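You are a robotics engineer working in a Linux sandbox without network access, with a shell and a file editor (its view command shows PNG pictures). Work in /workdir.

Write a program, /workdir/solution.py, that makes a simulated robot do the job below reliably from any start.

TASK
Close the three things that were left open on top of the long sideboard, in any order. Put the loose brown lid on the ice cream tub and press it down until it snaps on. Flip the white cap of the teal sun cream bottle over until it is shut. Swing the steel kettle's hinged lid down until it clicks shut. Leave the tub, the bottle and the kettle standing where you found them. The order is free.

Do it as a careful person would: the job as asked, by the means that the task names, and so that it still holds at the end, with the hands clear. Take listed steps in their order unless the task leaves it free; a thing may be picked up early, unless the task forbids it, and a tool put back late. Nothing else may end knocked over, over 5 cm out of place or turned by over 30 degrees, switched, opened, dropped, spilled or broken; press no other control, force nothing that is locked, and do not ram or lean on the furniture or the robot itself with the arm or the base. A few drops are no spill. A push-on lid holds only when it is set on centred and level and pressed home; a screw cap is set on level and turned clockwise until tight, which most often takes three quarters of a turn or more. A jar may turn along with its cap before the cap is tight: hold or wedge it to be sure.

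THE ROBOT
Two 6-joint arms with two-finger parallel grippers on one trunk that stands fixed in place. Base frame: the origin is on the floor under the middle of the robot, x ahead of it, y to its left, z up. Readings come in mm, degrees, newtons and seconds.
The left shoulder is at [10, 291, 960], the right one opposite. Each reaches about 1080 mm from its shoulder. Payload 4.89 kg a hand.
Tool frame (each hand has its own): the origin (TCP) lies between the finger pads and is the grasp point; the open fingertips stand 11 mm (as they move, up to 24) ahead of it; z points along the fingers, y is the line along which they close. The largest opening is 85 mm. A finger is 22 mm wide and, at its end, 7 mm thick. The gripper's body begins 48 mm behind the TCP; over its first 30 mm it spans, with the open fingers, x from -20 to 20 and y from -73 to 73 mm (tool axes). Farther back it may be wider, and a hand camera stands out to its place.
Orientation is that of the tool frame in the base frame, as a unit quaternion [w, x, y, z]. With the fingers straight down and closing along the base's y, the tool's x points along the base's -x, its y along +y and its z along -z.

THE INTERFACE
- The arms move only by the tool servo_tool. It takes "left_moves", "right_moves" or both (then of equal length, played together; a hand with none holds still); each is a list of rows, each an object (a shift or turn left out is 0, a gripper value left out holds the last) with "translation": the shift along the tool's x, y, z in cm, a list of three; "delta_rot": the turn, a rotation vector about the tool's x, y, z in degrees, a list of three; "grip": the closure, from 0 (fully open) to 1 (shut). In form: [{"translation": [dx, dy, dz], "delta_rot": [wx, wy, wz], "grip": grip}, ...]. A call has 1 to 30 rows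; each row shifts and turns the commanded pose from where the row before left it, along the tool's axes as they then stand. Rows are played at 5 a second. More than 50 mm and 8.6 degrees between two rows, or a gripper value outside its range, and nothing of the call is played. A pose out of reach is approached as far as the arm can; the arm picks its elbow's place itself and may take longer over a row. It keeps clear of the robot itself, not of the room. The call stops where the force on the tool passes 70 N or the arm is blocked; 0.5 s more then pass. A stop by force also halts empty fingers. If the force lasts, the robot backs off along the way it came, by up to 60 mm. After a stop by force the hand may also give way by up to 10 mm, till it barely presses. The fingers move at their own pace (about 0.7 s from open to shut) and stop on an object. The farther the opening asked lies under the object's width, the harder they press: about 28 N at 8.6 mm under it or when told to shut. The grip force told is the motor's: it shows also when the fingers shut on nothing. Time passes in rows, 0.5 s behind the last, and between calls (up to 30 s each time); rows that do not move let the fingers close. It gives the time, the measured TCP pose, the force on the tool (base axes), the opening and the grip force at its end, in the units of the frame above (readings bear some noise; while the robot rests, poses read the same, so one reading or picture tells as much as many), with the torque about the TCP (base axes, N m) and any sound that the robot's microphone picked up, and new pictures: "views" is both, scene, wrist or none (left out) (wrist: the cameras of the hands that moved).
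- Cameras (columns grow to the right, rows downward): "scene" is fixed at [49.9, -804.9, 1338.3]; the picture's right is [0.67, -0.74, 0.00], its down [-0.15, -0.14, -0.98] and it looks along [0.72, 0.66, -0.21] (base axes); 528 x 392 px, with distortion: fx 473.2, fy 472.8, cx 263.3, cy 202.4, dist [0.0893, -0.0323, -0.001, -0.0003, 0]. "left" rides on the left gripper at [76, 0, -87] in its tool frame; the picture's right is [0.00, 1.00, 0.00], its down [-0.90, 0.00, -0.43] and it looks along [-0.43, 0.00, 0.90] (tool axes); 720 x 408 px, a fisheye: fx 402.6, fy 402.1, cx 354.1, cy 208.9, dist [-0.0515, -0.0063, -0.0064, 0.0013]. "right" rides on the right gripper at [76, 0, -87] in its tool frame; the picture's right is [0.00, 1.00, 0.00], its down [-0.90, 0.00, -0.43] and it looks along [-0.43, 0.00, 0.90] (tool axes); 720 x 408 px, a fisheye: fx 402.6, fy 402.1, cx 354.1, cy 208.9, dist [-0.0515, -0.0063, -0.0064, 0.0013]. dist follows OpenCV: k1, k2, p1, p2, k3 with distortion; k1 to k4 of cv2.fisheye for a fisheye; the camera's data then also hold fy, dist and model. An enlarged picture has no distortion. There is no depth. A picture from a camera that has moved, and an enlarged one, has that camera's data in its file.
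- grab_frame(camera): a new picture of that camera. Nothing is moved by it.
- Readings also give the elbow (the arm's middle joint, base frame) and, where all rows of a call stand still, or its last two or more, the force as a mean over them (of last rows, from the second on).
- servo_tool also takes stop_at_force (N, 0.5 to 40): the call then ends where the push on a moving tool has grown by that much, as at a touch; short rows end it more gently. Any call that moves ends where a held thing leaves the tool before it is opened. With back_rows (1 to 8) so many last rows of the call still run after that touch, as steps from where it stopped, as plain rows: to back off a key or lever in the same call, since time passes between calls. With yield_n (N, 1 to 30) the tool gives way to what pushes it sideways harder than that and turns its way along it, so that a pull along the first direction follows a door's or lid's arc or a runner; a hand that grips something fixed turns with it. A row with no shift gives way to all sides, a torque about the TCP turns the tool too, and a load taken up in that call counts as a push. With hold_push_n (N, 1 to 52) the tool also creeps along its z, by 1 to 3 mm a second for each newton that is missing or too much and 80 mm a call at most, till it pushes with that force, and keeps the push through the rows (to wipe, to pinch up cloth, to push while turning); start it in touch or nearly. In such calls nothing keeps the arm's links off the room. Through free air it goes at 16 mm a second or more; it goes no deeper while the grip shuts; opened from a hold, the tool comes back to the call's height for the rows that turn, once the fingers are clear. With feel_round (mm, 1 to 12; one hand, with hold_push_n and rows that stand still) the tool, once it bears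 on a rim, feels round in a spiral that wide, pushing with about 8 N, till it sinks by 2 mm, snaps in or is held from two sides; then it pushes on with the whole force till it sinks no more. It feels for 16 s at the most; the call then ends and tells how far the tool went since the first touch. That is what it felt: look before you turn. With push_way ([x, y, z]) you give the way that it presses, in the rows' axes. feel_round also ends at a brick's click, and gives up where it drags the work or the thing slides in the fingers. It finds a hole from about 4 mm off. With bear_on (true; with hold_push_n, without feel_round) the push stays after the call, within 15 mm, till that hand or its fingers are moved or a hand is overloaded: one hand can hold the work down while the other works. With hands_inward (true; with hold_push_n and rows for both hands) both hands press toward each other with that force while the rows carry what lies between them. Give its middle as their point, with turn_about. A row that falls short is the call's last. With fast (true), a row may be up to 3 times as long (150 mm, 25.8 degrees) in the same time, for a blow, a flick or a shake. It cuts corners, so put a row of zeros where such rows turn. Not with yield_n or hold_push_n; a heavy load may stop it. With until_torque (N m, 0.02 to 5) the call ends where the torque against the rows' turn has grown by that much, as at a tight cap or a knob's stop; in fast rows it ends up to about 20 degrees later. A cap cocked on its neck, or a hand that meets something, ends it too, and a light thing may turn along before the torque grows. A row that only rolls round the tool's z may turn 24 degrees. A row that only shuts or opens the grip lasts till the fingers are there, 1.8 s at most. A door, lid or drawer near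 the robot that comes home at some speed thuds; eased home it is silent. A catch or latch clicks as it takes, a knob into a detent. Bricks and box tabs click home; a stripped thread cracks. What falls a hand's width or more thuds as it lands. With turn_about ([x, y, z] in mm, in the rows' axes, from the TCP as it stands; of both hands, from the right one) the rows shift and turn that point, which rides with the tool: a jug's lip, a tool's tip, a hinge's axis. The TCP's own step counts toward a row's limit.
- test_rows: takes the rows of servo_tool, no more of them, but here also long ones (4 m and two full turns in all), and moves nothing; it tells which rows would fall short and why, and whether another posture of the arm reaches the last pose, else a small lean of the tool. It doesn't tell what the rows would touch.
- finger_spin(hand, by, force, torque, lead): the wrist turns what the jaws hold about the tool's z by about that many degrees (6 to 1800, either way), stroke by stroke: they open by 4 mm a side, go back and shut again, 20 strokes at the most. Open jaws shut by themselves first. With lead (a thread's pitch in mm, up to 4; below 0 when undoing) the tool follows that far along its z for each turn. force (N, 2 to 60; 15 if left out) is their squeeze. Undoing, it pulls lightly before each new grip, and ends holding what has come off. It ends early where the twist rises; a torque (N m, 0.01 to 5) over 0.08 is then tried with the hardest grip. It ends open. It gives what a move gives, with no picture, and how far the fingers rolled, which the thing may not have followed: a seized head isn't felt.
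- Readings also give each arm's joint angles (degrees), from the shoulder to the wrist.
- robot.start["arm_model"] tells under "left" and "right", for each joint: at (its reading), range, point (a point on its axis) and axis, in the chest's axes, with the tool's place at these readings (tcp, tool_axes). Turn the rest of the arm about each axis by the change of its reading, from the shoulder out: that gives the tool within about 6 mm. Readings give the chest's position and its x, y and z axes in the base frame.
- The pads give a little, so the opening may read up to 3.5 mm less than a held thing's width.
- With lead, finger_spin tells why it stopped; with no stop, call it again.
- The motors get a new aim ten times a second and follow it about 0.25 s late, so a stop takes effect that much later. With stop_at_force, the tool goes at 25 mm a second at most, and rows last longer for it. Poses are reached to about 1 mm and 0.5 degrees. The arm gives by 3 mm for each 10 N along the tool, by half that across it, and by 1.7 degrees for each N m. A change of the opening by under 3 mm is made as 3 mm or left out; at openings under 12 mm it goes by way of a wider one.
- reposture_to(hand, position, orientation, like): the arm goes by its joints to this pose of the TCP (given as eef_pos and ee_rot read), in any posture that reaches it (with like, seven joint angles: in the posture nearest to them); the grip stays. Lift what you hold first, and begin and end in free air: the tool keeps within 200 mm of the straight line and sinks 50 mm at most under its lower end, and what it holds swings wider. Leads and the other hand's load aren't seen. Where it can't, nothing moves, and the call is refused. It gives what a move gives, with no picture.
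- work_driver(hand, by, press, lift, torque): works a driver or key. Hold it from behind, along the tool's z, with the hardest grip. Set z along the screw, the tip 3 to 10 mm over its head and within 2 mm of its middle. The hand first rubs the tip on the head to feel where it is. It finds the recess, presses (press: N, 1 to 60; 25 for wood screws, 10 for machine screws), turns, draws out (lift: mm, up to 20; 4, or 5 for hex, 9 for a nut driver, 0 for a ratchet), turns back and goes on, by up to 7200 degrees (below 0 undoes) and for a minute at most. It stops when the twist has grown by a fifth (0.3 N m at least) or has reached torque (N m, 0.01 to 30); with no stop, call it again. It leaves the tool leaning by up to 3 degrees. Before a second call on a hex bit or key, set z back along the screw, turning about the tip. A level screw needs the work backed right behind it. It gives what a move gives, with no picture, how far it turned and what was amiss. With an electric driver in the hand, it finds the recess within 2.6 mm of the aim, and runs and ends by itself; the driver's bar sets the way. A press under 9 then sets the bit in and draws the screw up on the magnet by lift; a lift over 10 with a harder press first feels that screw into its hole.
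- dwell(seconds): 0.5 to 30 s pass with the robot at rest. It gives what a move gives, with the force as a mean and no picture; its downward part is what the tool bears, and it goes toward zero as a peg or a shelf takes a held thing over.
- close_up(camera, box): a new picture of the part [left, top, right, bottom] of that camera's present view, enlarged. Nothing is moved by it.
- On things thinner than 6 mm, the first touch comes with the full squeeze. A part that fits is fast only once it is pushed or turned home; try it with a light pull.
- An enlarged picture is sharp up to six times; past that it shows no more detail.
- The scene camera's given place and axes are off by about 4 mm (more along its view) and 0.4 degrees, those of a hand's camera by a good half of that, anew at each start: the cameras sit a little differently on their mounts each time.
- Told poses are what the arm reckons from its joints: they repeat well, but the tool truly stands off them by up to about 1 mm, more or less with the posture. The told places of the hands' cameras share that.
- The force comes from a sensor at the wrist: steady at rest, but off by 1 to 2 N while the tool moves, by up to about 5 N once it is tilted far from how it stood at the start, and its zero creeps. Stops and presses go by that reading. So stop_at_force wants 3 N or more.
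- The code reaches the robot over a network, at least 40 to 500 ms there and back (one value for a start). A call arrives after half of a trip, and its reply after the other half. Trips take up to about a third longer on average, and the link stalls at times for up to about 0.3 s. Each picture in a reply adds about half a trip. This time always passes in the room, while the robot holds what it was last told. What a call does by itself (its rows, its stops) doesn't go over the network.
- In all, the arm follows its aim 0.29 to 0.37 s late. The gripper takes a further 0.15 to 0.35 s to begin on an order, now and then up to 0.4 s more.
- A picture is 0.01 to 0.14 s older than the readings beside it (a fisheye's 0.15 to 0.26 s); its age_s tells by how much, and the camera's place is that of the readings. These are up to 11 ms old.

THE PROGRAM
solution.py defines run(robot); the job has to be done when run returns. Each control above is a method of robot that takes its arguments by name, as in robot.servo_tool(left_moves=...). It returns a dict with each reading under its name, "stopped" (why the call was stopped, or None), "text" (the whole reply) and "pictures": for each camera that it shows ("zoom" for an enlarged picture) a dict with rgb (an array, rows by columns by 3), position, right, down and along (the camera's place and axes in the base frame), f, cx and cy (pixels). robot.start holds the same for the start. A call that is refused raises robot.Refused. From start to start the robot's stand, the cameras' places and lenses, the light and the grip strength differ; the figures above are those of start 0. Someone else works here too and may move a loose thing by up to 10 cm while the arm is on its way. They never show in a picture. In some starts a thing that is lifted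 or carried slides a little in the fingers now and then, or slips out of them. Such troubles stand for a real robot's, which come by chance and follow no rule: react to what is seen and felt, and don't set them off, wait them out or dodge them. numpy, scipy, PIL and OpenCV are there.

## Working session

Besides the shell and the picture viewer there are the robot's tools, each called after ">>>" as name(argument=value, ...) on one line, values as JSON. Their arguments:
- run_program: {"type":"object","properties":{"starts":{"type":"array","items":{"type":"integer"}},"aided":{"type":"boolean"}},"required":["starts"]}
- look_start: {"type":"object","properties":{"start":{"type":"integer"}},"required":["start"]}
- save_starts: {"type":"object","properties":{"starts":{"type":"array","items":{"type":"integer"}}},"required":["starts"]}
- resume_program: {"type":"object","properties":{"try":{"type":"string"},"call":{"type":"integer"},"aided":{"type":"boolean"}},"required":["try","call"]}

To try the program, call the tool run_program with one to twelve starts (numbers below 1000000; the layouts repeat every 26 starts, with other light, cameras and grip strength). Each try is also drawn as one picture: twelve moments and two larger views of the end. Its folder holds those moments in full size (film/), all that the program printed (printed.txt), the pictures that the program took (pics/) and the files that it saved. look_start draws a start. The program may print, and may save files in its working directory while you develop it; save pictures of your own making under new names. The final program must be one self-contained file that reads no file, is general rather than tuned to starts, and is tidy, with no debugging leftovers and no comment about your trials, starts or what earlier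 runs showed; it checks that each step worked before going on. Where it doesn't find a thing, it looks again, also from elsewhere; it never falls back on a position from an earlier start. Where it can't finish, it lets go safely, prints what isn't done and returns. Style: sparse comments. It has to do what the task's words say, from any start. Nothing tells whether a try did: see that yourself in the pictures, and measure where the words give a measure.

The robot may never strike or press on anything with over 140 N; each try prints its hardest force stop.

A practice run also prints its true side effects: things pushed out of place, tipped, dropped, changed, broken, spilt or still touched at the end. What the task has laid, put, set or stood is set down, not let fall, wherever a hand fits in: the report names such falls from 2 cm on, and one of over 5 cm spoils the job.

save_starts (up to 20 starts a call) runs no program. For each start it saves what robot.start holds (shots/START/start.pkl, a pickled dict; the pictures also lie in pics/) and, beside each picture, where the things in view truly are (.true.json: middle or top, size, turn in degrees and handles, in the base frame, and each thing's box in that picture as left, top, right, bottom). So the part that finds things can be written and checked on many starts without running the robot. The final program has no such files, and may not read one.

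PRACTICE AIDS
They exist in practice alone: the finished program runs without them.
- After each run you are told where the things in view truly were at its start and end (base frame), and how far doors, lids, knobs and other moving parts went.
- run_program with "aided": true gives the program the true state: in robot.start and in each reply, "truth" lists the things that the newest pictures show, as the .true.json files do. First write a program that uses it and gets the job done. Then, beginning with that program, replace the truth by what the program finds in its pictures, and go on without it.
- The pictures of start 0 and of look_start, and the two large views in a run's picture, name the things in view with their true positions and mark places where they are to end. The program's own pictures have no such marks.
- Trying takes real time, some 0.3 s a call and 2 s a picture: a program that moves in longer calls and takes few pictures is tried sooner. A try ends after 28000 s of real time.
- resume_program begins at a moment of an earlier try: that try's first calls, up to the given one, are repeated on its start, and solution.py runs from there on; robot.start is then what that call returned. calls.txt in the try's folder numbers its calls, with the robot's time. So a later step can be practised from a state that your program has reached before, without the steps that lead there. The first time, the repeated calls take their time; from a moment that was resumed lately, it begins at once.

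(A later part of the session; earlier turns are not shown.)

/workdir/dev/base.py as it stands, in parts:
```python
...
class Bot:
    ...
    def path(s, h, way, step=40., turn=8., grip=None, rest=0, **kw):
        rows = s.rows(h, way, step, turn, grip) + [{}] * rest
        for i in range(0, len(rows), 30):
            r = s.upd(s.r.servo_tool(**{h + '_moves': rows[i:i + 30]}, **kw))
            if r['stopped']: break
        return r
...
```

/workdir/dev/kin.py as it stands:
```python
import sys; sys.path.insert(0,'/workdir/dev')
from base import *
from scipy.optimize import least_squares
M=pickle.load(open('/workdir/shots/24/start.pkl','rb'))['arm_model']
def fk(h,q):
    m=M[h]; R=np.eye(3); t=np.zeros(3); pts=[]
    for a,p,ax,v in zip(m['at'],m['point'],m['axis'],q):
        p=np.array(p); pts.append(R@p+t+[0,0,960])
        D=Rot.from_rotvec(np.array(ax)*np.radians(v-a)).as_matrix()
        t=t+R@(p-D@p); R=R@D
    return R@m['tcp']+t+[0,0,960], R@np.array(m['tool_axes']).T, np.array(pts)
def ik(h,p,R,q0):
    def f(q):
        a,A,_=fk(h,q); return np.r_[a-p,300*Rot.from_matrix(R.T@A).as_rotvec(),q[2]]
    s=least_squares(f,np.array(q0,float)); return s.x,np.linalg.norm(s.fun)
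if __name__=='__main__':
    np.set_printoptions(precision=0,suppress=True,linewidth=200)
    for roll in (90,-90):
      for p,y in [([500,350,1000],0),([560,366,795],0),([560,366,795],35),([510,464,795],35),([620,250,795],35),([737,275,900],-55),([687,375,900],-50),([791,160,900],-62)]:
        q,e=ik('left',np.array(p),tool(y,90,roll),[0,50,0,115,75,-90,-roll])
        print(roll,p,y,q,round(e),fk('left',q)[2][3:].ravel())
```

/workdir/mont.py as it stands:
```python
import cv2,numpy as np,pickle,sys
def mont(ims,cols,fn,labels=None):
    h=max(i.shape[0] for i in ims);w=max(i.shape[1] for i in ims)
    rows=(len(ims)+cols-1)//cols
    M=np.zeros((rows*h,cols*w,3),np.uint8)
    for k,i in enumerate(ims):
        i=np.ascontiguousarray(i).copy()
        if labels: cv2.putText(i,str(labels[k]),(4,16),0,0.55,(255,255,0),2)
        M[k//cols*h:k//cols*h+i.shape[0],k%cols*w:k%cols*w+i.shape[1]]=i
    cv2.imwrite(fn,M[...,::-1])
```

```bash
cd /workdir; mkdir -p src; cat > src/a_geometry.py <<'E'
"""Closes the ice cream tub, the sun cream bottle and the kettle. Units: mm, degrees, newtons."""
import cv2
import numpy as np
from scipy.ndimage import gaussian_filter1d, map_coordinates
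from scipy.optimize import least_squares
from scipy.spatial.transform import Rotation

UP = np.array([0., 0., 1.])
FLAT = np.array([1., 1., 0.])


class Trouble(Exception):
    """A step did not work out."""


# ---------------------------------------------------------------- geometry

def norm(v):
    return float(np.linalg.norm(v))


def wrap(angle, period=360.):
    return (angle + period / 2) % period - period / 2


def rot(axis, angle):
    return Rotation.from_euler(axis, angle, degrees=True).as_matrix()


def rot_by(vector):
    return Rotation.from_rotvec(vector, degrees=True).as_matrix()


def turn_of(R):
    return Rotation.from_matrix(R).as_rotvec(degrees=True)


def heading(v):
    return float(np.degrees(np.arctan2(v[1], v[0])))


def hand_axes(yaw=0., pitch=0., roll=0.):
    """Fingers down, then raised by pitch toward the heading yaw and rolled about themselves."""
    return rot('z', yaw) @ rot('y', -pitch) @ np.diag([-1., 1., -1.]) @ rot('z', roll)


class Pose:
    def __init__(self, p, R):
        self.p = np.array(p, float)
        self.R = rot('z', R) if np.ndim(R) == 0 else np.array(R, float)

    def __call__(self, points):
        return np.asarray(points, float) @ self.R.T + self.p

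    def __matmul__(self, other):
        return Pose(self(other.p), self.R @ other.R)

    def __add__(self, shift):
        return Pose(self.p + shift, self.R)

    @property
    def inverse(self):
        return Pose(-self.R.T @ self.p, self.R.T)

    @property
    def yaw(self):
        return heading(self.R[:, 0])

    @property
    def tilt(self):
        return float(np.degrees(np.arccos(np.clip(self.R[2, 2], -1, 1))))

    def near(self, other, distance, angle):
        return norm(self.p - other.p) < distance and norm(turn_of(self.R.T @ other.R)) < angle


class Outline:
    """A level superellipse at z = 0 whose wall runs down from `top` to `foot`."""

    def __init__(self, a, b, power, top=0., foot=0., count=120):
        self.a, self.b, self.power, self.top, self.foot = a, b, power, top, foot
        t = np.linspace(0, 2 * np.pi, count, endpoint=False)
        c, s = np.cos(t), np.sin(t)
        r = (abs(c) ** power + abs(s) ** power) ** (-1 / power)
        self.points = np.c_[a * r * c, b * r * s, 0 * t]
        n = np.c_[np.sign(c) * abs(c) ** (power - 1) / a, np.sign(s) * abs(s) ** (power - 1) / b, 0 * t]
        self.normals = n / np.linalg.norm(n, axis=1, keepdims=True)

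    def grown(self, by):
        return self.points + by * self.normals


def plane_grid(half_x, half_y, step):
    x, y = np.meshgrid(np.arange(-half_x, half_x + step / 2, step), np.arange(-half_y, half_y + step / 2, step))
    return np.dstack([x, y, 0 * x])


# ---------------------------------------------------------------- pictures

def blur(image, sigma):
    return cv2.GaussianBlur(np.float32(image), (0, 0), sigma)


def ramp(x, low, high):
    return np.clip((x - low) / (high - low), 0, 1)


class View:
    """A picture with its camera. `mount` corrects the told place of the camera."""

    def __init__(self, picture, mount=None):
        self.rgb = np.float32(picture['rgb'])
        axes = np.c_[picture['right'], picture['down'], picture['along']]
        self.told = Pose(picture['position'], Rotation.from_matrix(axes).as_matrix())
        self.camera = self.told @ mount if mount else self.told
        self.focal = np.array([picture['f'], picture.get('fy', picture['f'])])
        self.centre = np.array([picture['cx'], picture['cy']])
        self.fisheye = picture['dist'] if picture.get('model') == 'fisheye' else None

    def project(self, points, camera=None):
        c = (camera or self.camera).inverse(points)
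        if self.fisheye is None:
            return c[..., :2] / np.maximum(c[..., 2:], 1.) * self.focal + self.centre
        r = np.maximum(np.linalg.norm(c[..., :2], axis=-1, keepdims=True), 1e-9)
        t = np.minimum(np.arctan2(r, c[..., 2:]), 1.4)
        bent = t * (1 + sum(k * t ** (2 * i + 2) for i, k in enumerate(self.fisheye)))
        return c[..., :2] / r * bent * self.focal + self.centre

    def sees(self, points):
        px = self.project(points)
        return np.all((px > 1) & (px < np.array(self.rgb.shape[1::-1]) - 2), axis=-1)

    def sample(self, image, points):
        """The image's values at a 2-d array of points in space; 0 outside the picture."""
        return cv2.remap(np.float32(image), np.float32(self.project(points)), None, cv2.INTER_LINEAR)

    def hsv(self):
        return cv2.split(cv2.cvtColor(blur(self.rgb, 1.), cv2.COLOR_RGB2HSV))
E
cat > dev/t2.py <<'E'
import sys,pickle; sys.path[:0]=['/workdir','/workdir/dev']
from mont import *
exec(open('src/a_geometry.py').read())
np.set_printoptions(precision=2,suppress=True,linewidth=200)
def tr(p,n):
    return [x for x in p['truth'] if x['name']==n and (n!='lid' or x['size'][0]>100)][0]
for s in (0,1,2,3,16,19):
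    L=pickle.load(open(f'runs/010_start{s}/log.pkl','rb'))
    T={}
    for p in L: T.setdefault(p['tag'],p)
    for tag,n,z,ab in (('lid','lid',798,(87.5,60)),('tub','ice cream tub',883,(83,57))):
        p=T[tag]; v=View(p); t=tr(p,n); P=Pose(t['centre'][:2]+[z],t['yaw'])
        o=Outline(*ab,4); f=blur(v.rgb[...,0]-v.rgb[...,2] if tag=='lid' else v.rgb[...,2],1)
        d=np.arange(-10,10,.2); pts=P(o.points[:,None]+d[None,:,None]*o.normals[:,None])
        g=-gaussian_filter1d(v.sample(f,pts),2,order=1); E=pts[np.arange(120),g.argmax(1)]
        def res(x):
            q=Pose([x[0],x[1],z],x[2]).inverse(E); return ((abs(q[:,0]/x[3])**x[5]+abs(q[:,1]/x[4])**x[5])**(1/x[5])-1)*70
        r=least_squares(res,[*P.p[:2],t['yaw'],*ab,4],loss='cauchy',f_scale=.3)
        print(s,tag,r.x-[*P.p[:2],t['yaw'],0,0,0],np.percentile(abs(r.fun),[50,80]))
def col(v,pt):
    h=np.dstack(v.hsv()); return np.median(v.sample(h,plane_grid(2,2,1)+pt).reshape(-1,3),0)*[1,100,1]
np.set_printoptions(precision=0)
print('lid table tray ice rim yellow teal floor')
for s,i in [('010_start%d'%k,0) for k in (0,1,2,3,16,19)]+[('005_start24',0),('005_start24',14)]:
    L=pickle.load(open(f'runs/{s}/log.pkl','rb')); p=L[i]; v=View(p); t=tr(p,'ice cream tub'); W=Pose(t['centre'][:2]+[0],t['yaw']+90)
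    print(*[col(v,W(q)) for q in ([-75,170,799],[-100,90,790],[-80,-190,797],[0,0,860],[54,0,875],[-51,183,799],[-38,-150,890],[-200,0,790])])
E
python3 dev/t2.py
```

```text
0 lid [ 1.26  0.08  0.19 86.87 59.48  3.92] [0.05 0.1 ]
0 tub [ 1.77 -0.61  0.3  82.66 56.88  3.9 ] [0.07 0.12]
1 lid [ 2.66  1.8   0.26 86.39 59.1   3.9 ] [0.08 0.15]
1 tub [ 2.58  2.08  0.29 82.   56.59  3.88] [0.06 0.13]
2 lid [-0.45  1.36 -0.05 86.62 59.26  3.93] [0.05 0.12]
2 tub [ 0.04  1.38  0.   82.37 56.71  3.89] [0.09 0.14]
3 lid [ 0.02 -0.63 -0.35 85.86 58.85  3.92] [0.05 0.1 ]
3 tub [-0.16  0.12 -0.34 81.78 56.21  3.9 ] [0.06 0.14]
16 lid [-0.59 -1.24  0.27 87.49 59.94  3.92] [0.08 0.14]
16 tub [-0.56 -1.44  0.25 83.45 57.4   3.9 ] [0.07 0.13]
19 lid [-0.35 -2.66  0.09 85.31 58.44  3.91] [0.05 0.1 ]
19 tub [-0.58 -1.54  0.1  81.07 55.76  3.9 ] [0.07 0.13]
lid table tray ice rim yellow teal floor
[23. 62. 67.] [33. 20. 28.] [17. 83. 87.] [21. 68. 57.] [ 33.   6. 156.] [ 38.  69. 132.] [188.  50. 130.] [216.   2. 161.]
[22. 62. 64.] [22. 17. 33.] [17. 82. 90.] [20. 71. 61.] [323.   1. 129.] [ 41.  73. 145.] [189.  35. 142.] [0. 0. 0.]
[24. 57. 62.] [68.  5. 28.] [18. 80. 82.] [21. 67. 50.] [195.   6. 155.] [ 43.  70. 120.] [192.  47. 138.] [ 52.   4. 130.]
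[25. 63. 60.] [37. 19. 31.] [17. 81. 96.] [22. 67. 46.] [ 38.   8. 164.] [ 38.  70. 108.] [186.  44. 135.] [ 52.   2. 186.]
[28. 72. 66.] [26. 18. 26.] [18. 84. 78.] [18. 57. 57.] [ 37.   3. 146.] [32. 70. 85.] [190.  48. 119.] [ 33.   8. 115.]
[26. 76. 53.] [26. 24. 27.] [17. 85. 87.] [20. 74. 54.] [ 15.   9. 122.] [30. 74. 63.] [188.  37. 123.] [0. 0. 0.]
[23. 63. 59.] [37. 15. 35.] [17. 80. 79.] [20. 58. 57.] [ 72.   3. 151.] [ 44.  73. 151.] [187.  31. 117.] [ 42.  11. 133.]
[24. 57. 99.] [31.  5. 50.] [ 17.  75. 141.] [21. 65. 93.] [141.   0. 255.] [ 48.  69. 235.] [191.  44. 216.] [0. 0. 0.]/workdir/dev/t2.py:17: RuntimeWarning: overflow encountered in power
  q=Pose([x[0],x[1],z],x[2]).inverse(E); return ((abs(q[:,0]/x[3])**x[5]+abs(q[:,1]/x[4])**x[5])**(1/x[5])-1)*70
```

```bash
cd /workdir; python3 - <<'E'
s=open('src/a_geometry.py').read()
a=s.index("class Outline:"); z=s.index("def plane_grid")
s=s[:a]+'''def ring(a, b, z=0., power=2., count=64):
    """Points of a level superellipse."""
    t = np.linspace(0, 2 * np.pi, count, endpoint=False)
    c, s = np.cos(t), np.sin(t)
    r = (abs(c) ** power + abs(s) ** power) ** (-1 / power)
    return np.c_[a * r * c, b * r * s, z + 0 * t]


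def lathe(profile, x=0.):
    """Points of a round body, given as (radius, height) pairs."""
    return np.vstack([ring(r, r, z, count=40) for r, z in profile]) + [x, 0, 0]


def line(a, b, count):
    return np.linspace(a, b, count)


'''+s[z:]
a=s.index("    def hsv(self)")
s=s[:a]+'''    def on_plane(self, px, z, camera=None):
        """Where the pixels of an enlarged picture meet the height z."""
        camera = camera or self.camera
        rays = np.c_[(px - self.centre) / self.focal, np.ones(len(px))] @ camera.R.T
        return camera.p + rays * ((z - camera.p[2]) / rays[:, 2:])

    @cached_property
    def maps(self):
        rgb = blur(self.rgb, .8)
        red, green, blue = cv2.split(rgb)
        hue, sat, val = cv2.split(cv2.cvtColor(rgb, cv2.COLOR_RGB2HSV))
        light = max(np.percentile(green, 97), 40.)
        warm = ramp(sat, .3, .48) * ramp(hue, 70, 60) * ramp(red - blue, 8, 16)
        yellow = warm * ramp(hue, 31, 38) * ramp(val / light, .35, .55)
        return {
            'warm': warm,
            'lettering': ramp(blur(yellow, self.focal[0] / 50), 0, .08),
            'white': ramp(sat, .33, .2) * ramp(val / light, .4, .65),
            'teal': ramp(sat, .2, .35) * ramp(abs(hue - 187), 22, 12) * ramp(green - red, 8, 18),
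            'black': ramp(val / light, .5, .3) * ramp(red - blue, 30, 15),
            'redness': (red - blue) / 40,
            'cyanness': (np.minimum(green, blue) - red) / 50,
            'paleness': np.minimum(red, blue) / light,
            'darkness': -np.minimum(val / light, .7) / .6,
            'grey': (red + green) / 2,
        }
'''
s=s.replace("import cv2\n","from functools import cached_property\n\nimport cv2\n").replace("gaussian_filter1d, map_coordinates","gaussian_filter1d")
s=s.replace('''        return cv2.remap(np.float32(image), np.float32(self.project(points)), None, cv2.INTER_LINEAR)''','''        return lookup(image, self.project(points))''')
s=s.replace('''class View:''','''def lookup(image, px):
    return cv2.remap(np.float32(image), np.float32(px), None, cv2.INTER_LINEAR)


class View:''')
open('src/a_geometry.py','w').write(s)
E
cat > src/b_vision.py <<'E'


def search(views, probes, centre, half, step, yaws):
    """The upright pose in a box at which the probes (map, weight, points) score best in all views."""
    step = np.broadcast_to(np.array(step, float), 3)
    every = np.vstack([points for _, _, points in probes])
    span = np.linalg.norm(every[:, :2], axis=1).max()
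    low = np.floor([-span, -span, every[:, 2].min()] / step).astype(int)
    high = np.ceil([span, span, every[:, 2].max()] / step).astype(int)
    n = np.round(np.divide(half, step)).astype(int)
    axes = [centre[i] + step[i] * np.arange(low[i] - n[i], high[i] + n[i] + 1) for i in range(3)]
    z, x, y = np.meshgrid(axes[2], axes[0], axes[1], indexing='ij')
    pixels = [view.project(np.stack([x, y, z], -1).reshape(-1, y.shape[2], 3)) for view in views]
    volumes = {name: np.int16(100 * np.min([lookup(v.maps[name], px) for v, px in zip(views, pixels)], 0)).reshape(z.shape)
               for name, _, _ in probes}
    size = 2 * n + 1
    best = (None, -np.inf)
    for yaw in yaws:
        total = 0
        for name, weight, points in probes:
            cells = np.round(points @ rot('z', yaw).T / step).astype(int) - low
            hits = sum(volumes[name][k:k + size[2], i:i + size[0], j:j + size[1]] for i, j, k in cells)
            total = total + hits * np.float32(weight / 100 / len(points))
        k, i, j = np.unravel_index(total.argmax(), total.shape)
        if total[k, i, j] > best[1]:
            best = (Pose(centre + ([i, j, k] - n) * step, yaw), float(total[k, i, j]))
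    return best


def silhouette(view, pose, points):
    """Points on the outline of a convex part, with their pixels and outward normals in the picture."""
    px = view.project(pose(points))
    hull = cv2.convexHull(np.float32(px), returnPoints=False).ravel()
    hull = np.r_[hull, hull[0]]
    sides = np.diff(px[hull], axis=0)
    length = np.maximum(np.linalg.norm(sides, axis=1), 1e-6)
    run = np.r_[0, np.cumsum(length)]
    at = np.linspace(0, run[-1], int(np.clip(run[-1] / 6, 12, 140)), endpoint=False)
    side = np.searchsorted(run, at, side='right') - 1
    found = np.stack([np.interp(at, run, points[hull, i]) for i in range(3)], 1)
    normals = np.c_[sides[side, 1], -sides[side, 0]] / length[side, None]
    return found, view.project(pose(found)), normals


def find_edges(view, pose, name, points, reach):
    """For each outline point, the strongest nearby fall of a map: its pixel and its strength."""
    found, px, normals = silhouette(view, pose, points)
    scale = view.focal[0] / norm(pose.p - view.camera.p)
    width = max(reach * scale, 2.5)
    offsets = np.arange(-width - 4, width + 4, .5)
    across = px[:, None] + offsets[:, None] * normals[:, None]
    fall = -8 * gaussian_filter1d(lookup(view.maps[name], across), 2.5, order=1)
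    liking = np.where(abs(offsets) <= width, 1 - .5 * (offsets / width) ** 2, 0)
    k = np.clip((fall * liking).argmax(1), 1, len(offsets) - 2)
    before, peak, after = (fall[np.arange(len(k)), k + i] for i in (-1, 0, 1))
    shift = offsets[k] + .5 * np.clip(.5 * (after - before) / np.maximum(2 * peak - before - after, 1e-6), -1, 1)
    inside = np.all((across > 1) & (across < np.array(view.rgb.shape[1::-1]) - 2), axis=(1, 2))
    strength = ramp(peak, .03, .2) * inside * (peak >= before) * (peak >= after)
    return view, found, px + shift[:, None] * normals, normals / scale, strength


def fit(views, parts, pose, reaches=(10, 6, 3, 2), free=(1, 1, 1, 1), within=.7):
    """Fits the outlines of upright convex parts (map, points); also gives the share of each that matches."""
    for reach in reaches:
        edges = [find_edges(view, pose, name, points, reach) for name, points in parts for view in views]
        strength = np.concatenate([e[4] for e in edges])

        def moved(x):
            return Pose(pose.p + x[:3] * free[:3], pose.yaw + x[3] * free[3])

        def gaps(x):
            trial = moved(x)
            return [((view.project(trial(found)) - px) * normals).sum(1) for view, found, px, normals, _ in edges]

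        x = least_squares(lambda x: np.r_[np.concatenate(gaps(x)) * strength, .01 * x], np.zeros(4),
                          loss='cauchy', f_scale=reach / 7, max_nfev=15).x
        match = np.array([np.mean((abs(gap) < within) & (e[4] > .2)) for gap, e in zip(gaps(x), edges)])
        pose = moved(x)
    return pose, match.reshape(len(parts), -1).mean(1)


def even(grey, sigma=10.):
    """A grey picture with shading and exposure taken out."""
    detail = grey - blur(grey, sigma)
    return np.uint8(np.clip(128 + 55 * detail / np.sqrt(blur(detail ** 2, sigma) + 16), 0, 255))


def follow(before, after, px):
    """Follows pixels from one evened picture into another; gives the new pixels and which of them hold."""
    px = np.float32(px)
    options = dict(winSize=(19, 19), maxLevel=2)
    there, good, error = cv2.calcOpticalFlowPyrLK(before, after, px, None, **options)
    back, _, _ = cv2.calcOpticalFlowPyrLK(after, before, there, None, **options)
    return there, (good.ravel() > 0) & (error.ravel() < 18) & (np.linalg.norm(back - px, axis=1) < .5)


class Print:
    """The lid's print, learnt from one picture and then used to find the lid in any pose."""
    STEP = .45
    HALF = np.array([81., 54.])

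    def __init__(self, view, lid):
        self.grid = plane_grid(*self.HALF, self.STEP)
        self.image = self.flattened(view, lid)
        mask = np.uint8((abs(self.grid[..., 0]) / 70) ** 4 + (abs(self.grid[..., 1]) / 45) ** 4 < 1)
        self.sift = cv2.SIFT_create(2500)
        self.keys, self.codes = self.sift.detectAndCompute(self.image, mask)
        corners = cv2.goodFeaturesToTrack(self.image, 250, .08, 6, mask=mask, blockSize=5)
        if corners is None or len(self.keys) < 20:
            raise Trouble("the lid's print cannot be made out")
        self.corners = corners.reshape(-1, 2)

    def flattened(self, view, lid):
        return even(view.sample(view.maps['grey'], lid(self.grid)))

    def place(self, px, half=HALF):
        return np.c_[np.reshape(px, (-1, 2)) * self.STEP - half, np.zeros(len(px))]

    def rough_pairs(self, view, guess):
        half = np.array([225., 207.])
        image = even(view.sample(view.maps['grey'], guess(plane_grid(*half, self.STEP))))
        keys, codes = self.sift.detectAndCompute(image, None)
        if len(keys) < 10:
            return None
        pairs = [a for a, b in cv2.BFMatcher().knnMatch(self.codes, codes, k=2) if a.distance < .8 * b.distance]
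        if len(pairs) < 10:
            return None
        own = np.float32([self.keys[m.queryIdx].pt for m in pairs])
        seen = np.float32([keys[m.trainIdx].pt for m in pairs])
        _, keep = cv2.findHomography(own, seen, cv2.RANSAC, 3.)
        if keep is None or keep.sum() < 10:
            return None
        keep = keep.ravel() > 0
        return self.place(own[keep]), view.project(guess(self.place(seen[keep], half)))

    def fine_pairs(self, view, lid):
        there, good = follow(self.image, self.flattened(view, lid), self.corners)
        if good.sum() < 25:
            return None
        return self.place(self.corners[good]), view.project(lid(self.place(there[good])))

    def locate(self, view, guess):
        """The lid's pose in an enlarged picture, or None."""
        lid = guess
        for finder in (self.rough_pairs, self.fine_pairs, self.fine_pairs):
            pairs = finder(view, lid)
            if pairs is None:
                return None
            points, px = pairs
            if lid is guess:
                ok, turn, shift = cv2.solvePnP(points, (px - view.centre) / view.focal, np.eye(3), None,
                                               flags=cv2.SOLVEPNP_IPPE)
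                if not ok or not np.isfinite(turn).all():
                    return None
                lid = view.camera @ Pose(shift.ravel(), cv2.Rodrigues(turn)[0])
            found = least_squares(lambda x: (view.project((lid @ Pose(x[:3], rot_by(x[3:])))(points)) - px).ravel(),
                                  np.zeros(6), loss='soft_l1', f_scale=.3)
            lid = lid @ Pose(found.x[:3], rot_by(found.x[3:]))
        return lid if np.median(abs(found.fun)) < 1.2 else None


def solve_mount(views, lid):
    """The true seat of a hand's camera, from its pictures of the lying lid from several sides."""
    pattern = Print(views[0], lid)
    sets = []
    for view in views[1:]:
        seen = pattern.locate(view, lid)
        pairs = pattern.fine_pairs(view, seen) if seen else None
        if pairs is None:
            return None
        sets.append((view, views[0].project(lid(pairs[0])), pairs[1]))

    def gaps(x):
        mount, z = Pose(x[:3], rot_by(x[3:6])), lid.p[2] + x[6]
        return np.concatenate([(view.on_plane(px, z, view.told @ mount)
                                - views[0].on_plane(first, z, views[0].told @ mount))[:, :2].ravel()
                               for view, first, px in sets])

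    x = least_squares(lambda x: np.r_[gaps(x), x[:3] * .15, x[3:6] * 2.], np.zeros(7), loss='soft_l1', f_scale=.7).x
    return Pose(x[:3], rot_by(x[3:6])) if np.percentile(abs(gaps(x)), 85) < 1. and norm(x[:3]) < 15 else None
E
cat > dev/t3.py <<'E'
import sys,pickle,time; sys.path[:0]=['/workdir','/workdir/dev']
from mont import *
exec(open('src/a_geometry.py').read()+open('src/b_vision.py').read())
np.set_printoptions(precision=2,suppress=True,linewidth=200)
def tr(p,n):
    return [x for x in p['truth'] if x['name']==n and (n!='lid' or x['size'][0]>100)][0]
def box(a,b,zs,power=3.9): return np.vstack([ring(a+d,b+d,z,power,96) for d,z in zs])
LID=[('redness',box(86.5,59.2,[(-1.5,1),(0,-1),(0,-7)]))]
LIDP=[('warm',1,ring(80,53,0,3.9,28)),('warm',-1,ring(94,66,0,3.9,28)),('lettering',.5,ring(30,10,count=6))]
TUB=[('paleness',box(82.2,56.6,[(0,0),(0,-7)]))]
TUBP=[('white',1,ring(80,54,0,3.9,32)),('white',-1,ring(93,68,0,3.9,24)),('warm',.7,ring(55,32,0,3.9,12))]
if __name__=='__main__':
  for s in (0,1,2,3,16,19):
    L=pickle.load(open(f'runs/010_start{s}/log.pkl','rb'))
    v=View(L[0]); t0=time.time()
    for n,P,M,z in (('lid',LIDP,LID,798.5),('ice cream tub',TUBP,TUB,884)):
        q,sc=search([v],P,np.array([750,230,830.]),[260,420,160],[4,4,20],range(0,180,6)); t=tr(L[0],n); c=np.r_[t['centre'][:2],z]
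        q2,m=fit([v],M,q,within=1.5)
        print(s,n,round(sc,2),q.p-c,round(wrap(q.yaw-t['yaw'],180),1),'fit',q2.p-c,round(wrap(q2.yaw-t['yaw'],180),1),m,round(time.time()-t0,1))
        if n=='lid': lid=q2
    pics=[p for p in L if p['tag']=='lid']; vs=[View(p) for p in pics]
    lid,m=fit(vs[:1],LID,lid); t0=time.time(); mt=solve_mount(vs,lid); print('  mount',mt.p,turn_of(mt.R),time.time()-t0)
    vs=[View(p,mt) for p in pics]; t=tr(L[0],'lid'); c=np.r_[t['centre'][:2],798.5]
    for w in (vs,vs[:1],vs[1:2],vs[2:]):
        q,m=fit(w,LID,lid); print('   ',q.p-c,round(wrap(q.yaw-t['yaw'],180),2),m,end='')
    t=tr(L[0],'ice cream tub'); c=np.r_[t['centre'][:2],884]; print()
    for tag,mm in(('tub',mt),('obs_tub',None)):
        q,m=fit([View(p,mm) for p in L if p['tag']==tag],TUB,Pose(c,t['yaw'])); print('   ',tag,q.p-c,round(wrap(q.yaw-t['yaw'],180),2),m,end='')
    print()
E
python3 dev/t3.py
```

```text
Traceback (most recent call last):
  File "/workdir/dev/t3.py", line 17, in <module>
    q,sc=search([v],P,np.array([750,230,830.]),[260,420,160],[4,4,20],range(0,180,6)); t=tr(L[0],n); c=np.r_[t['centre'][:2],z]
                                                                                         ~~^^^^^^^^
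  File "/workdir/dev/t3.py", line 6, in tr
    return [x for x in p['truth'] if x['name']==n and (n!='lid' or x['size'][0]>100)][0]
           ~~~~~~~~~~~~~~~~~~~~~~~~~~~~~~~~~~~~~~~~~~~~~~~~~~~~~~~~~~~~~~~~~~~~~~~~~~^^^
IndexError: list index out of range
```

```bash
cd /workdir; sed -i 's/tr(L\[0\],/tr(L[3],/g' dev/t3.py; python3 dev/t3.py
```

```text
0 lid 1.5 [-6.  -5.  11.5] 1.0 fit [ 0.3  -1.56 -0.16] -0.3 [0.78] 0.3
0 ice cream tub 1.58 [  3.  -5. -14.] 1.0 fit [-1.57 -1.43  4.13] 0.4 [0.91] 0.5
  mount [-1.53 -1.32 13.33] [ 0.06  0.11 -0.02] 0.6813993453979492
    [  2.41  -1.01 -11.14] 0.25 [0.39]    [  2.31  -1.   -11.34] 0.25 [0.93]    [  2.31  -5.15 -10.8 ] 0.3 [0.66]    [  3.49   2.84 -11.1 ] 0.1 [0.69]
    tub [  3.5   -1.78 -12.97] 0.31 [0.97]    obs_tub [ 1.65  0.7  -3.64] -0.08 [0.89]
1 lid 1.5 [-1.  -5.  11.5] 0.0 fit [ 4.3   1.41 -1.87] 0.1 [0.92] 0.2
1 ice cream tub 1.62 [  5.   0. -14.] 0.0 fit [ 2.44 -0.1   1.83] 0.3 [0.84] 0.4
  mount [-2.07 -1.36 -0.13] [0.26 0.07 0.05] 0.6946067810058594
    [ 0.13 -0.18 -0.54] 0.23 [0.7]    [ 0.13 -0.17 -0.53] 0.22 [0.86]    [ 0.2  -0.57 -0.93] 0.17 [0.59]    [ 0.35  0.63 -1.55] 0.18 [0.7]
    tub [ 0.55  0.14 -2.34] 0.25 [0.91]    obs_tub [ 0.69 -0.33  2.09] -0.5 [0.88]
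2 lid 1.5 [-7.  -4.  11.5] 1.0 fit [ 0.79  1.91 -1.6 ] -0.0 [0.81] 0.2
2 ice cream tub 1.51 [  0.   2. -14.] 1.0 fit [-1.26  0.52  1.6 ] -0.2 [0.64] 0.4
  mount [-2.14  1.69  1.61] [ 0.18  0.11 -0.36] 0.5737588405609131
    [ 0.35 -0.19  0.11] 0.35 [0.67]    [ 0.38 -0.17 -0.38] 0.33 [0.84]    [ 0.43 -0.99 -0.57] 0.31 [0.62]    [ 0.69  0.59 -0.74] 0.24 [0.69]
    tub [ 1.29 -0.24 -2.04] 0.34 [0.95]    obs_tub [1.56 0.31 2.52] -0.1 [0.89]
3 lid 1.5 [ 1.   1.  -8.5] 0.0 fit [ 1.12  1.09 -4.98] -0.7 [0.75] 0.2
3 ice cream tub 1.41 [ -1.  -2. -14.] 0.0 fit [-1.63 -1.13 -1.74] -0.8 [0.87] 0.4Traceback (most recent call last):
  File "/workdir/dev/t3.py", line 22, in <module>
    lid,m=fit(vs[:1],LID,lid); t0=time.time(); mt=solve_mount(vs,lid); print('  mount',mt.p,turn_of(mt.R),time.time()-t0)
                                                                                       ^^^^
AttributeError: 'NoneType' object has no attribute 'p'
```

```bash
cd /workdir; cat > dev/t4.py <<'E'
exec(open('dev/t3.py').read().split("if __name__")[0])
from kin import ik
for s in (0,1,2,3,16,19):
    L=pickle.load(open(f'runs/010_start{s}/log.pkl','rb'))
    pics=[p for p in L if p['tag']=='lid']; vs=[View(p) for p in pics]; t=tr(L[3],'lid'); c=np.r_[t['centre'][:2],798.5]
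    lid,m=fit(vs[:1],LID,Pose(c,t['yaw'])); pat=Print(vs[0],lid)
    for v,p in zip(vs,pics):
        q=pat.locate(v,lid)
        if q is None: print(s,'none',pat.rough_pairs(v,lid) is None); continue
        print(s,q.p-c,v.camera.R.T@(q.p-c),turn_of(q.R@lid.R.T),len(pat.fine_pairs(v,q)[0]),len(pat.rough_pairs(v,lid)[0]),ik('left',*p['pose'],[0,20,0,70,90,90,0])[0].round())
E
python3 dev/t4.py
```

```text
0 [0.91 0.12 2.03] [ 0.22  1.35 -1.76] [ 0. -0.  0.] 122 349 [ 3. 45. -0. 45. 78. 91. -4.]
0 [ 0.77 -0.32  2.37] [ 0.46  1.63 -1.85] [-0.03  0.2  -0.04] 122 255 [ -1.  33.  -0.  68. 101.  90. -58.]
0 [-0.55 -0.09  1.88] [ 0.31  0.39 -1.89] [-0.24 -0.13 -0.07] 122 239 [  6.  34.  -0.  67. 101.  90.  49.]
1 [2.73 1.82 0.23] [1.51 2.89 0.46] [-0. -0.  0.] 119 306 [-14.  22.  -0.  82.  92.  91.  -8.]
1 [ 3.07 -0.18  0.69] [2.   2.4  0.36] [-0.37  0.06 -0.06] 119 193 [-19.  13.  -0.  97. 110.  90. -63.]
1 [0.34 2.55 0.07] [1.14 2.11 0.92] [ 0.3  -0.2   0.02] 119 203 [-10.  14.  -0.  96. 110.  90.  46.]
2 [-0.6   1.36  1.15] [ 1.35 -0.33 -1.26] [ 0. -0.  0.] 120 312 [ -9.  26.   0.  76.  90.  92. -10.]
2 [0.74 1.62 0.74] [ 1.6 -0.4 -1. ] [-0.15 -0.08  0.01] 120 219 [-15.  17.   0.  92. 109.  90. -66.]
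2 [-1.52 -0.35  0.88] [ 0.92 -0.76 -1.34] [0.21 0.   0.04] 120 241 [ -6.  17.  -0.  92. 109.  90.  43.]
3 [ 0.47 -0.58 -1.39] [-0.62  0.07  1.45] [0. 0. 0.] 125 332 [-12.  29.   0.  72.  89.  91.  -6.]
3 [-0.13 -1.02 -1.27] [-0.83  0.02  1.41] [0.13 0.08 0.03] 125 204 [-17.  19.  -0.  89. 108.  90. -61.]
3 [ 0.55  0.67 -1.48] [-0.08  0.15  1.71] [-0.18  0.12  0.02] 125 212 [ -9.  21.  -0.  87. 107.  90.  47.]
16 [-1.49 -1.12  4.33] [-1.24 -0.31 -4.54] [ 0. -0. -0.] 127 331 [ 0. 30.  0. 69. 88. 91. -5.]
16 [-2.45  1.73  3.95] [-1.07 -0.83 -4.77] [0.1  0.   0.02] 124 212 [ -5.  21.  -0.  87. 107.  90. -61.]
16 [-0.65 -3.31  4.14] [-1.92 -0.71 -4.93] [-0.06  0.1  -0.  ] 124 194 [  4.  22.  -0.  85. 107.  90.  48.]
19 [ 0.62 -2.62 -3.5 ] [-2.68 -0.45  3.49] [ 0. -0. -0.] 120 352 [-16.  21.  -0.  83.  92.  92. -11.]
19 [-0.64 -2.38 -3.48] [-2.17 -0.38  3.65] [0.24 0.18 0.03] 120 237 [-22.  12.   0.  98. 111.  90. -67.]
19 [ 2.16 -1.38 -3.46] [-2.58 -1.39  3.16] [-0.28 -0.04 -0.06] 120 221 [-13.  13.  -0.  97. 110.  90.  42.]
```

```bash
cd /workdir; python3 - <<'E'
s=open('src/b_vision.py').read()
a=s.index("def solve_mount")
s=s[:a]+'''def solve_mount(views, lids):
    """The true seat of a hand's camera, from where it saw the lying lid from several sides; None if they disagree."""
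    sightings = [view.camera.inverse @ lid for view, lid in zip(views, lids)]

    def gaps(x):
        mount, lid = Pose(x[:3], rot_by(x[3:6])), Pose(lids[0].p + x[6:9], lids[0].yaw + x[9])
        seen = [view.told @ mount @ sighting for view, sighting in zip(views, sightings)]
        return np.concatenate([np.r_[(s.p - lid.p) / .4, turn_of(s.R @ lid.R.T) / .15] for s in seen])

    x = least_squares(lambda x: np.r_[gaps(x), x[:3] / [2, 2, 3.5], x[3:6] / .25], np.zeros(10)).x
    return Pose(x[:3], rot_by(x[3:6])) if abs(gaps(x)).max() < 5 and norm(x[:3]) < 15 else None
'''
open('src/b_vision.py','w').write(s)
E
cat > src/c_things.py <<'E'


# ---------------------------------------------------------------- the things
# Parts are (map, points of a convex body); probes are (map, weight, points).

# The lid's and the tub's origins lie in the middle of their tops, x along their length.
LID_A, LID_B, LID_HEIGHT, ROUNDING = 86.5, 59.2, 9.5, 3.9
LID_PARTS = [('redness', np.vstack([ring(LID_A - d, LID_B - d, z, ROUNDING, 96)
                                    for d, z in ((1.5, .5), (0, -1.5), (0, -7))]))]
LID_PROBES = [('warm', 1, ring(LID_A - 6, LID_B - 6, 0, ROUNDING, 28)),
              ('warm', -1, ring(LID_A + 7, LID_B + 7, 0, ROUNDING, 28)),
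              ('lettering', .7, ring(30, 10, count=6))]
TUB_A, TUB_B = 82.6, 56.9
TUB_PARTS = [('paleness', np.vstack([ring(TUB_A, TUB_B, z, ROUNDING, 96) for z in (0, -7)]))]
TUB_PROBES = [('white', 1, ring(TUB_A - 2.5, TUB_B - 2.5, 0, ROUNDING, 32)),
              ('white', -1, ring(TUB_A + 11, TUB_B + 11, 0, ROUNDING, 24)),
              ('warm', .7, ring(55, 32, 0, ROUNDING, 12))]

# The bottle's and the kettle's origins lie on their hinges; a shut lid points along -x.
CAP_OPEN, CAP_RADIUS = 130., 16.
BOTTLE_BODY = np.vstack([ring(17 - d, 28 - d, z, 5.) for d, z in ((6, -15), (2, -17), (0, -22), (0, -90))]) - [CAP_RADIUS, 0, 0]
BOTTLE_COLLAR = lathe([(CAP_RADIUS, -3), (CAP_RADIUS, -15)], -CAP_RADIUS)
CAP = lathe([(CAP_RADIUS, -1.5), (CAP_RADIUS, 3.5)], -CAP_RADIUS)
KETTLE_OPEN = 82.
KETTLE_LID = np.maximum(lathe([(53, -4), (58, 0), (58, 2), (45, 6), (20, 9)], -59), [-105, -np.inf, -np.inf])
KETTLE_KNOB = lathe([(9, 18), (12, 21), (12, 25), (8, 28)], -74.5)
KETTLE_GRIP = np.vstack([lathe([(11, -30)], 56), lathe([(11, -125)], 60)])


def swung(points, angle):
    return np.asarray(points, float) @ rot('y', angle).T


def bottle_parts(angle):
    if angle < 10:
        return [('cyanness', BOTTLE_BODY), ('paleness', np.vstack([BOTTLE_COLLAR, swung(CAP, angle)]))]
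    return [('cyanness', BOTTLE_BODY), ('paleness', BOTTLE_COLLAR), ('paleness', swung(CAP, angle))]


def bottle_probes():
    middle = np.array([-CAP_RADIUS, 0, 0])
    return [('teal', 1, np.vstack([ring(14, 24, z, 4., 10) for z in (-45, -70)]) + middle),
            ('teal', -1, np.vstack([ring(45, 40, z, 2., 10) for z in (-25, -70)]) + middle),
            ('white', 1, ring(11, 11, -7, count=8) + middle)]


def kettle_parts(angle):
    return [('darkness', swung(KETTLE_LID, angle)), ('darkness', swung(KETTLE_KNOB, angle)), ('darkness', KETTLE_GRIP)]


def kettle_probes(angle):
    lid = swung(np.vstack([ring(38, 40, 2, count=10) - [55, 0, 0], [[-74.5, 0, 22]] * 3]), angle)
    handle = np.vstack([line([15, 0, -14], [45, 0, -15], 3), line([56, 0, -30], [60, 0, -120], 5)])
    above = swung(np.vstack([ring(45, 45, 30, count=8) - [65, 0, 0], [[-74.5, 0, 42]] * 2]), angle)
    beside = np.vstack([line([82, 0, -10], [84, 0, -110], 4), line([32, 0, -45], [36, 0, -100], 3)])
    return [('black', 1, lid), ('black', .6, handle), ('black', -1, above), ('black', -.6, beside)]
E
cat > dev/lib.py <<'E'
import sys,pickle,time,glob; sys.path[:0]=['/workdir','/workdir/dev']
from mont import *
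exec(''.join(open(f).read() for f in sorted(glob.glob('/workdir/src/*.py'))))
np.set_printoptions(precision=2,suppress=True,linewidth=200)
def tr(p,n):
    l=[x for x in p['truth'] if x['name']==n and (n!='lid' or x['size'][0]>100)]
    return l[0] if l else None
def hinge(p,n):
    t=tr(p,n); return Pose(t['pivot'],heading(t['axis'])-90)
def draw(v,parts,pose,size=360,crop=None):
    im=np.uint8(255*(v.rgb/255)**.7).copy(); allp=[]
    for n,pts in parts:
        _,px,_=silhouette(v,pose,pts); allp.append(px)
        for q in px: cv2.circle(im,(int(q[0]*16),int(q[1]*16)),20,(0,255,0),-1,cv2.LINE_AA,4)
    a=np.vstack(allp); c=(a.min(0)+a.max(0))/2; w=int((a.max(0)-a.min(0)).max()*1.2)
    im=cv2.getRectSubPix(im,(w,w),tuple(map(float,np.clip(c,0,400 if im.shape[0]<500 and 0 else 719))))
    return cv2.resize(im[::-1,::-1].copy(),(size,size),interpolation=cv2.INTER_AREA)
E
cat > dev/t5.py <<'E'
exec(open('dev/lib.py').read())
ims=[]
for s in (0,1,2,3,16,19):
    L=pickle.load(open(f'runs/010_start{s}/log.pkl','rb'))
    pics=[p for p in L if p['tag']=='lid']; vs=[View(p) for p in pics]; t=tr(L[3],'lid'); c=np.r_[t['centre'][:2],798.5]
    lid,m=fit(vs[:1],LID_PARTS,Pose(c,t['yaw'])); pat=Print(vs[0],lid); mt=solve_mount(vs,[pat.locate(v,lid) for v in vs])
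    pics=[p for p in L if p['tag']=='cap']; vs=[View(p,mt) for p in pics]; T=hinge(pics[0],'flip cap'); t0=time.time()
    q,sc=search(vs,bottle_probes(),T.p+[10,-20,8],[60,60,40],4,range(0,180,20))
    print(s,'bottle',round(sc,2),q([-16,0,0])-T([-16,0,0]),round(wrap(q.yaw-T.yaw,180)),end=' ')
    for f in (0,180):
        q2,m=fit(vs,bottle_parts(130),q@Pose([-16,0,0],f)@Pose([16,0,0],0))
        if abs(wrap(q2.yaw-T.yaw))<90:
            print(q2.p-T.p,round(wrap(q2.yaw-T.yaw),1),m,round(time.time()-t0,1),end=' ')
            if s==2: ims+=[draw(v,bottle_parts(130),q2) for v in vs]
        else: print('other',m,end=' ')
    print()
    pics=[p for p in L if p['tag']=='kettle']; vs=[View(p) for p in pics]; T=hinge(pics[0],'kettle lid'); t0=time.time()
    q,sc=search(vs,kettle_probes(82),T.p+[10,-20,8],[60,60,40],5,range(0,360,10))
    q2,m=fit(vs,kettle_parts(82),q)
    print(s,'kettle',round(sc,2),q.p-T.p,round(wrap(q.yaw-T.yaw)),q2.p-T.p,round(wrap(q2.yaw-T.yaw),1),m,round(time.time()-t0,1))
    if s==2: ims+=[draw(v,kettle_parts(82),q2) for v in vs[:2]]
mont(ims,4,'v/a.png')
E
python3 dev/t5.py
```

```text
0 bottle 1.6 [  1.88  -1.93 -12.  ] 7 [ 1.95 -1.42 -2.45] -0.0 [0.5  0.38 0.39] 0.1 other [0.51 0.4  0.08] 
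0 kettle 1.4 [ 0.  0. -7.] 7 [-3.97  1.49 -2.23] 1.8 [0.2  0.15 0.22] 0.2
1 bottle 1.63 [-2.1   1.77  4.  ] -6 [ 2.31 -0.09 -3.38] -0.2 [0.5  0.32 0.35] 0.1 other [0.51 0.33 0.09] 
1 kettle 1.44 [ 0.  0. -7.] 4 [-4.67 -0.36  0.81] 1.5 [0.21 0.09 0.32] 0.2
2 bottle 1.68 [  5.03  -1.63 -16.  ] -19 other [0.49 0.34 0.08] [ 2.22 -0.62 -3.14] -0.8 [0.49 0.34 0.39] 0.2 
2 kettle 1.46 [-5.  0. -2.] 1 [-6.29 -0.25  2.43] 1.8 [0.23 0.07 0.3 ] 0.2
3 bottle 1.55 [ 1.92  1.61 -8.  ] -6 [ 1.09  0.38 -3.49] -0.5 [0.52 0.38 0.38] 0.1 other [0.49 0.44 0.07] 
3 kettle 1.44 [-10.   0.  -2.] 4 [-6.85  1.7  -3.02] 1.9 [0.2  0.1  0.19] 0.2
16 bottle 1.69 [-2.08  2.39  0.  ] 6 [ 1.71 -0.76 -2.65] -0.6 [0.48 0.42 0.4 ] 0.1 other [0.5  0.42 0.08] 
16 kettle 1.38 [ 0.  0. -2.] -4 [ 2.8   2.17 -2.78] -2.6 [0.25 0.39 0.03] 0.2
19 bottle 1.61 [-2.06  1.43  0.  ] -5 [ 1.36 -1.29 -5.39] -0.4 [0.48 0.35 0.37] 0.1 other [0.49 0.4  0.07] 
19 kettle 1.44 [-5. -5. -2.] 5 [-5.99 -1.14 -4.1 ] 1.6 [0.25 0.16 0.2 ] 0.2
```

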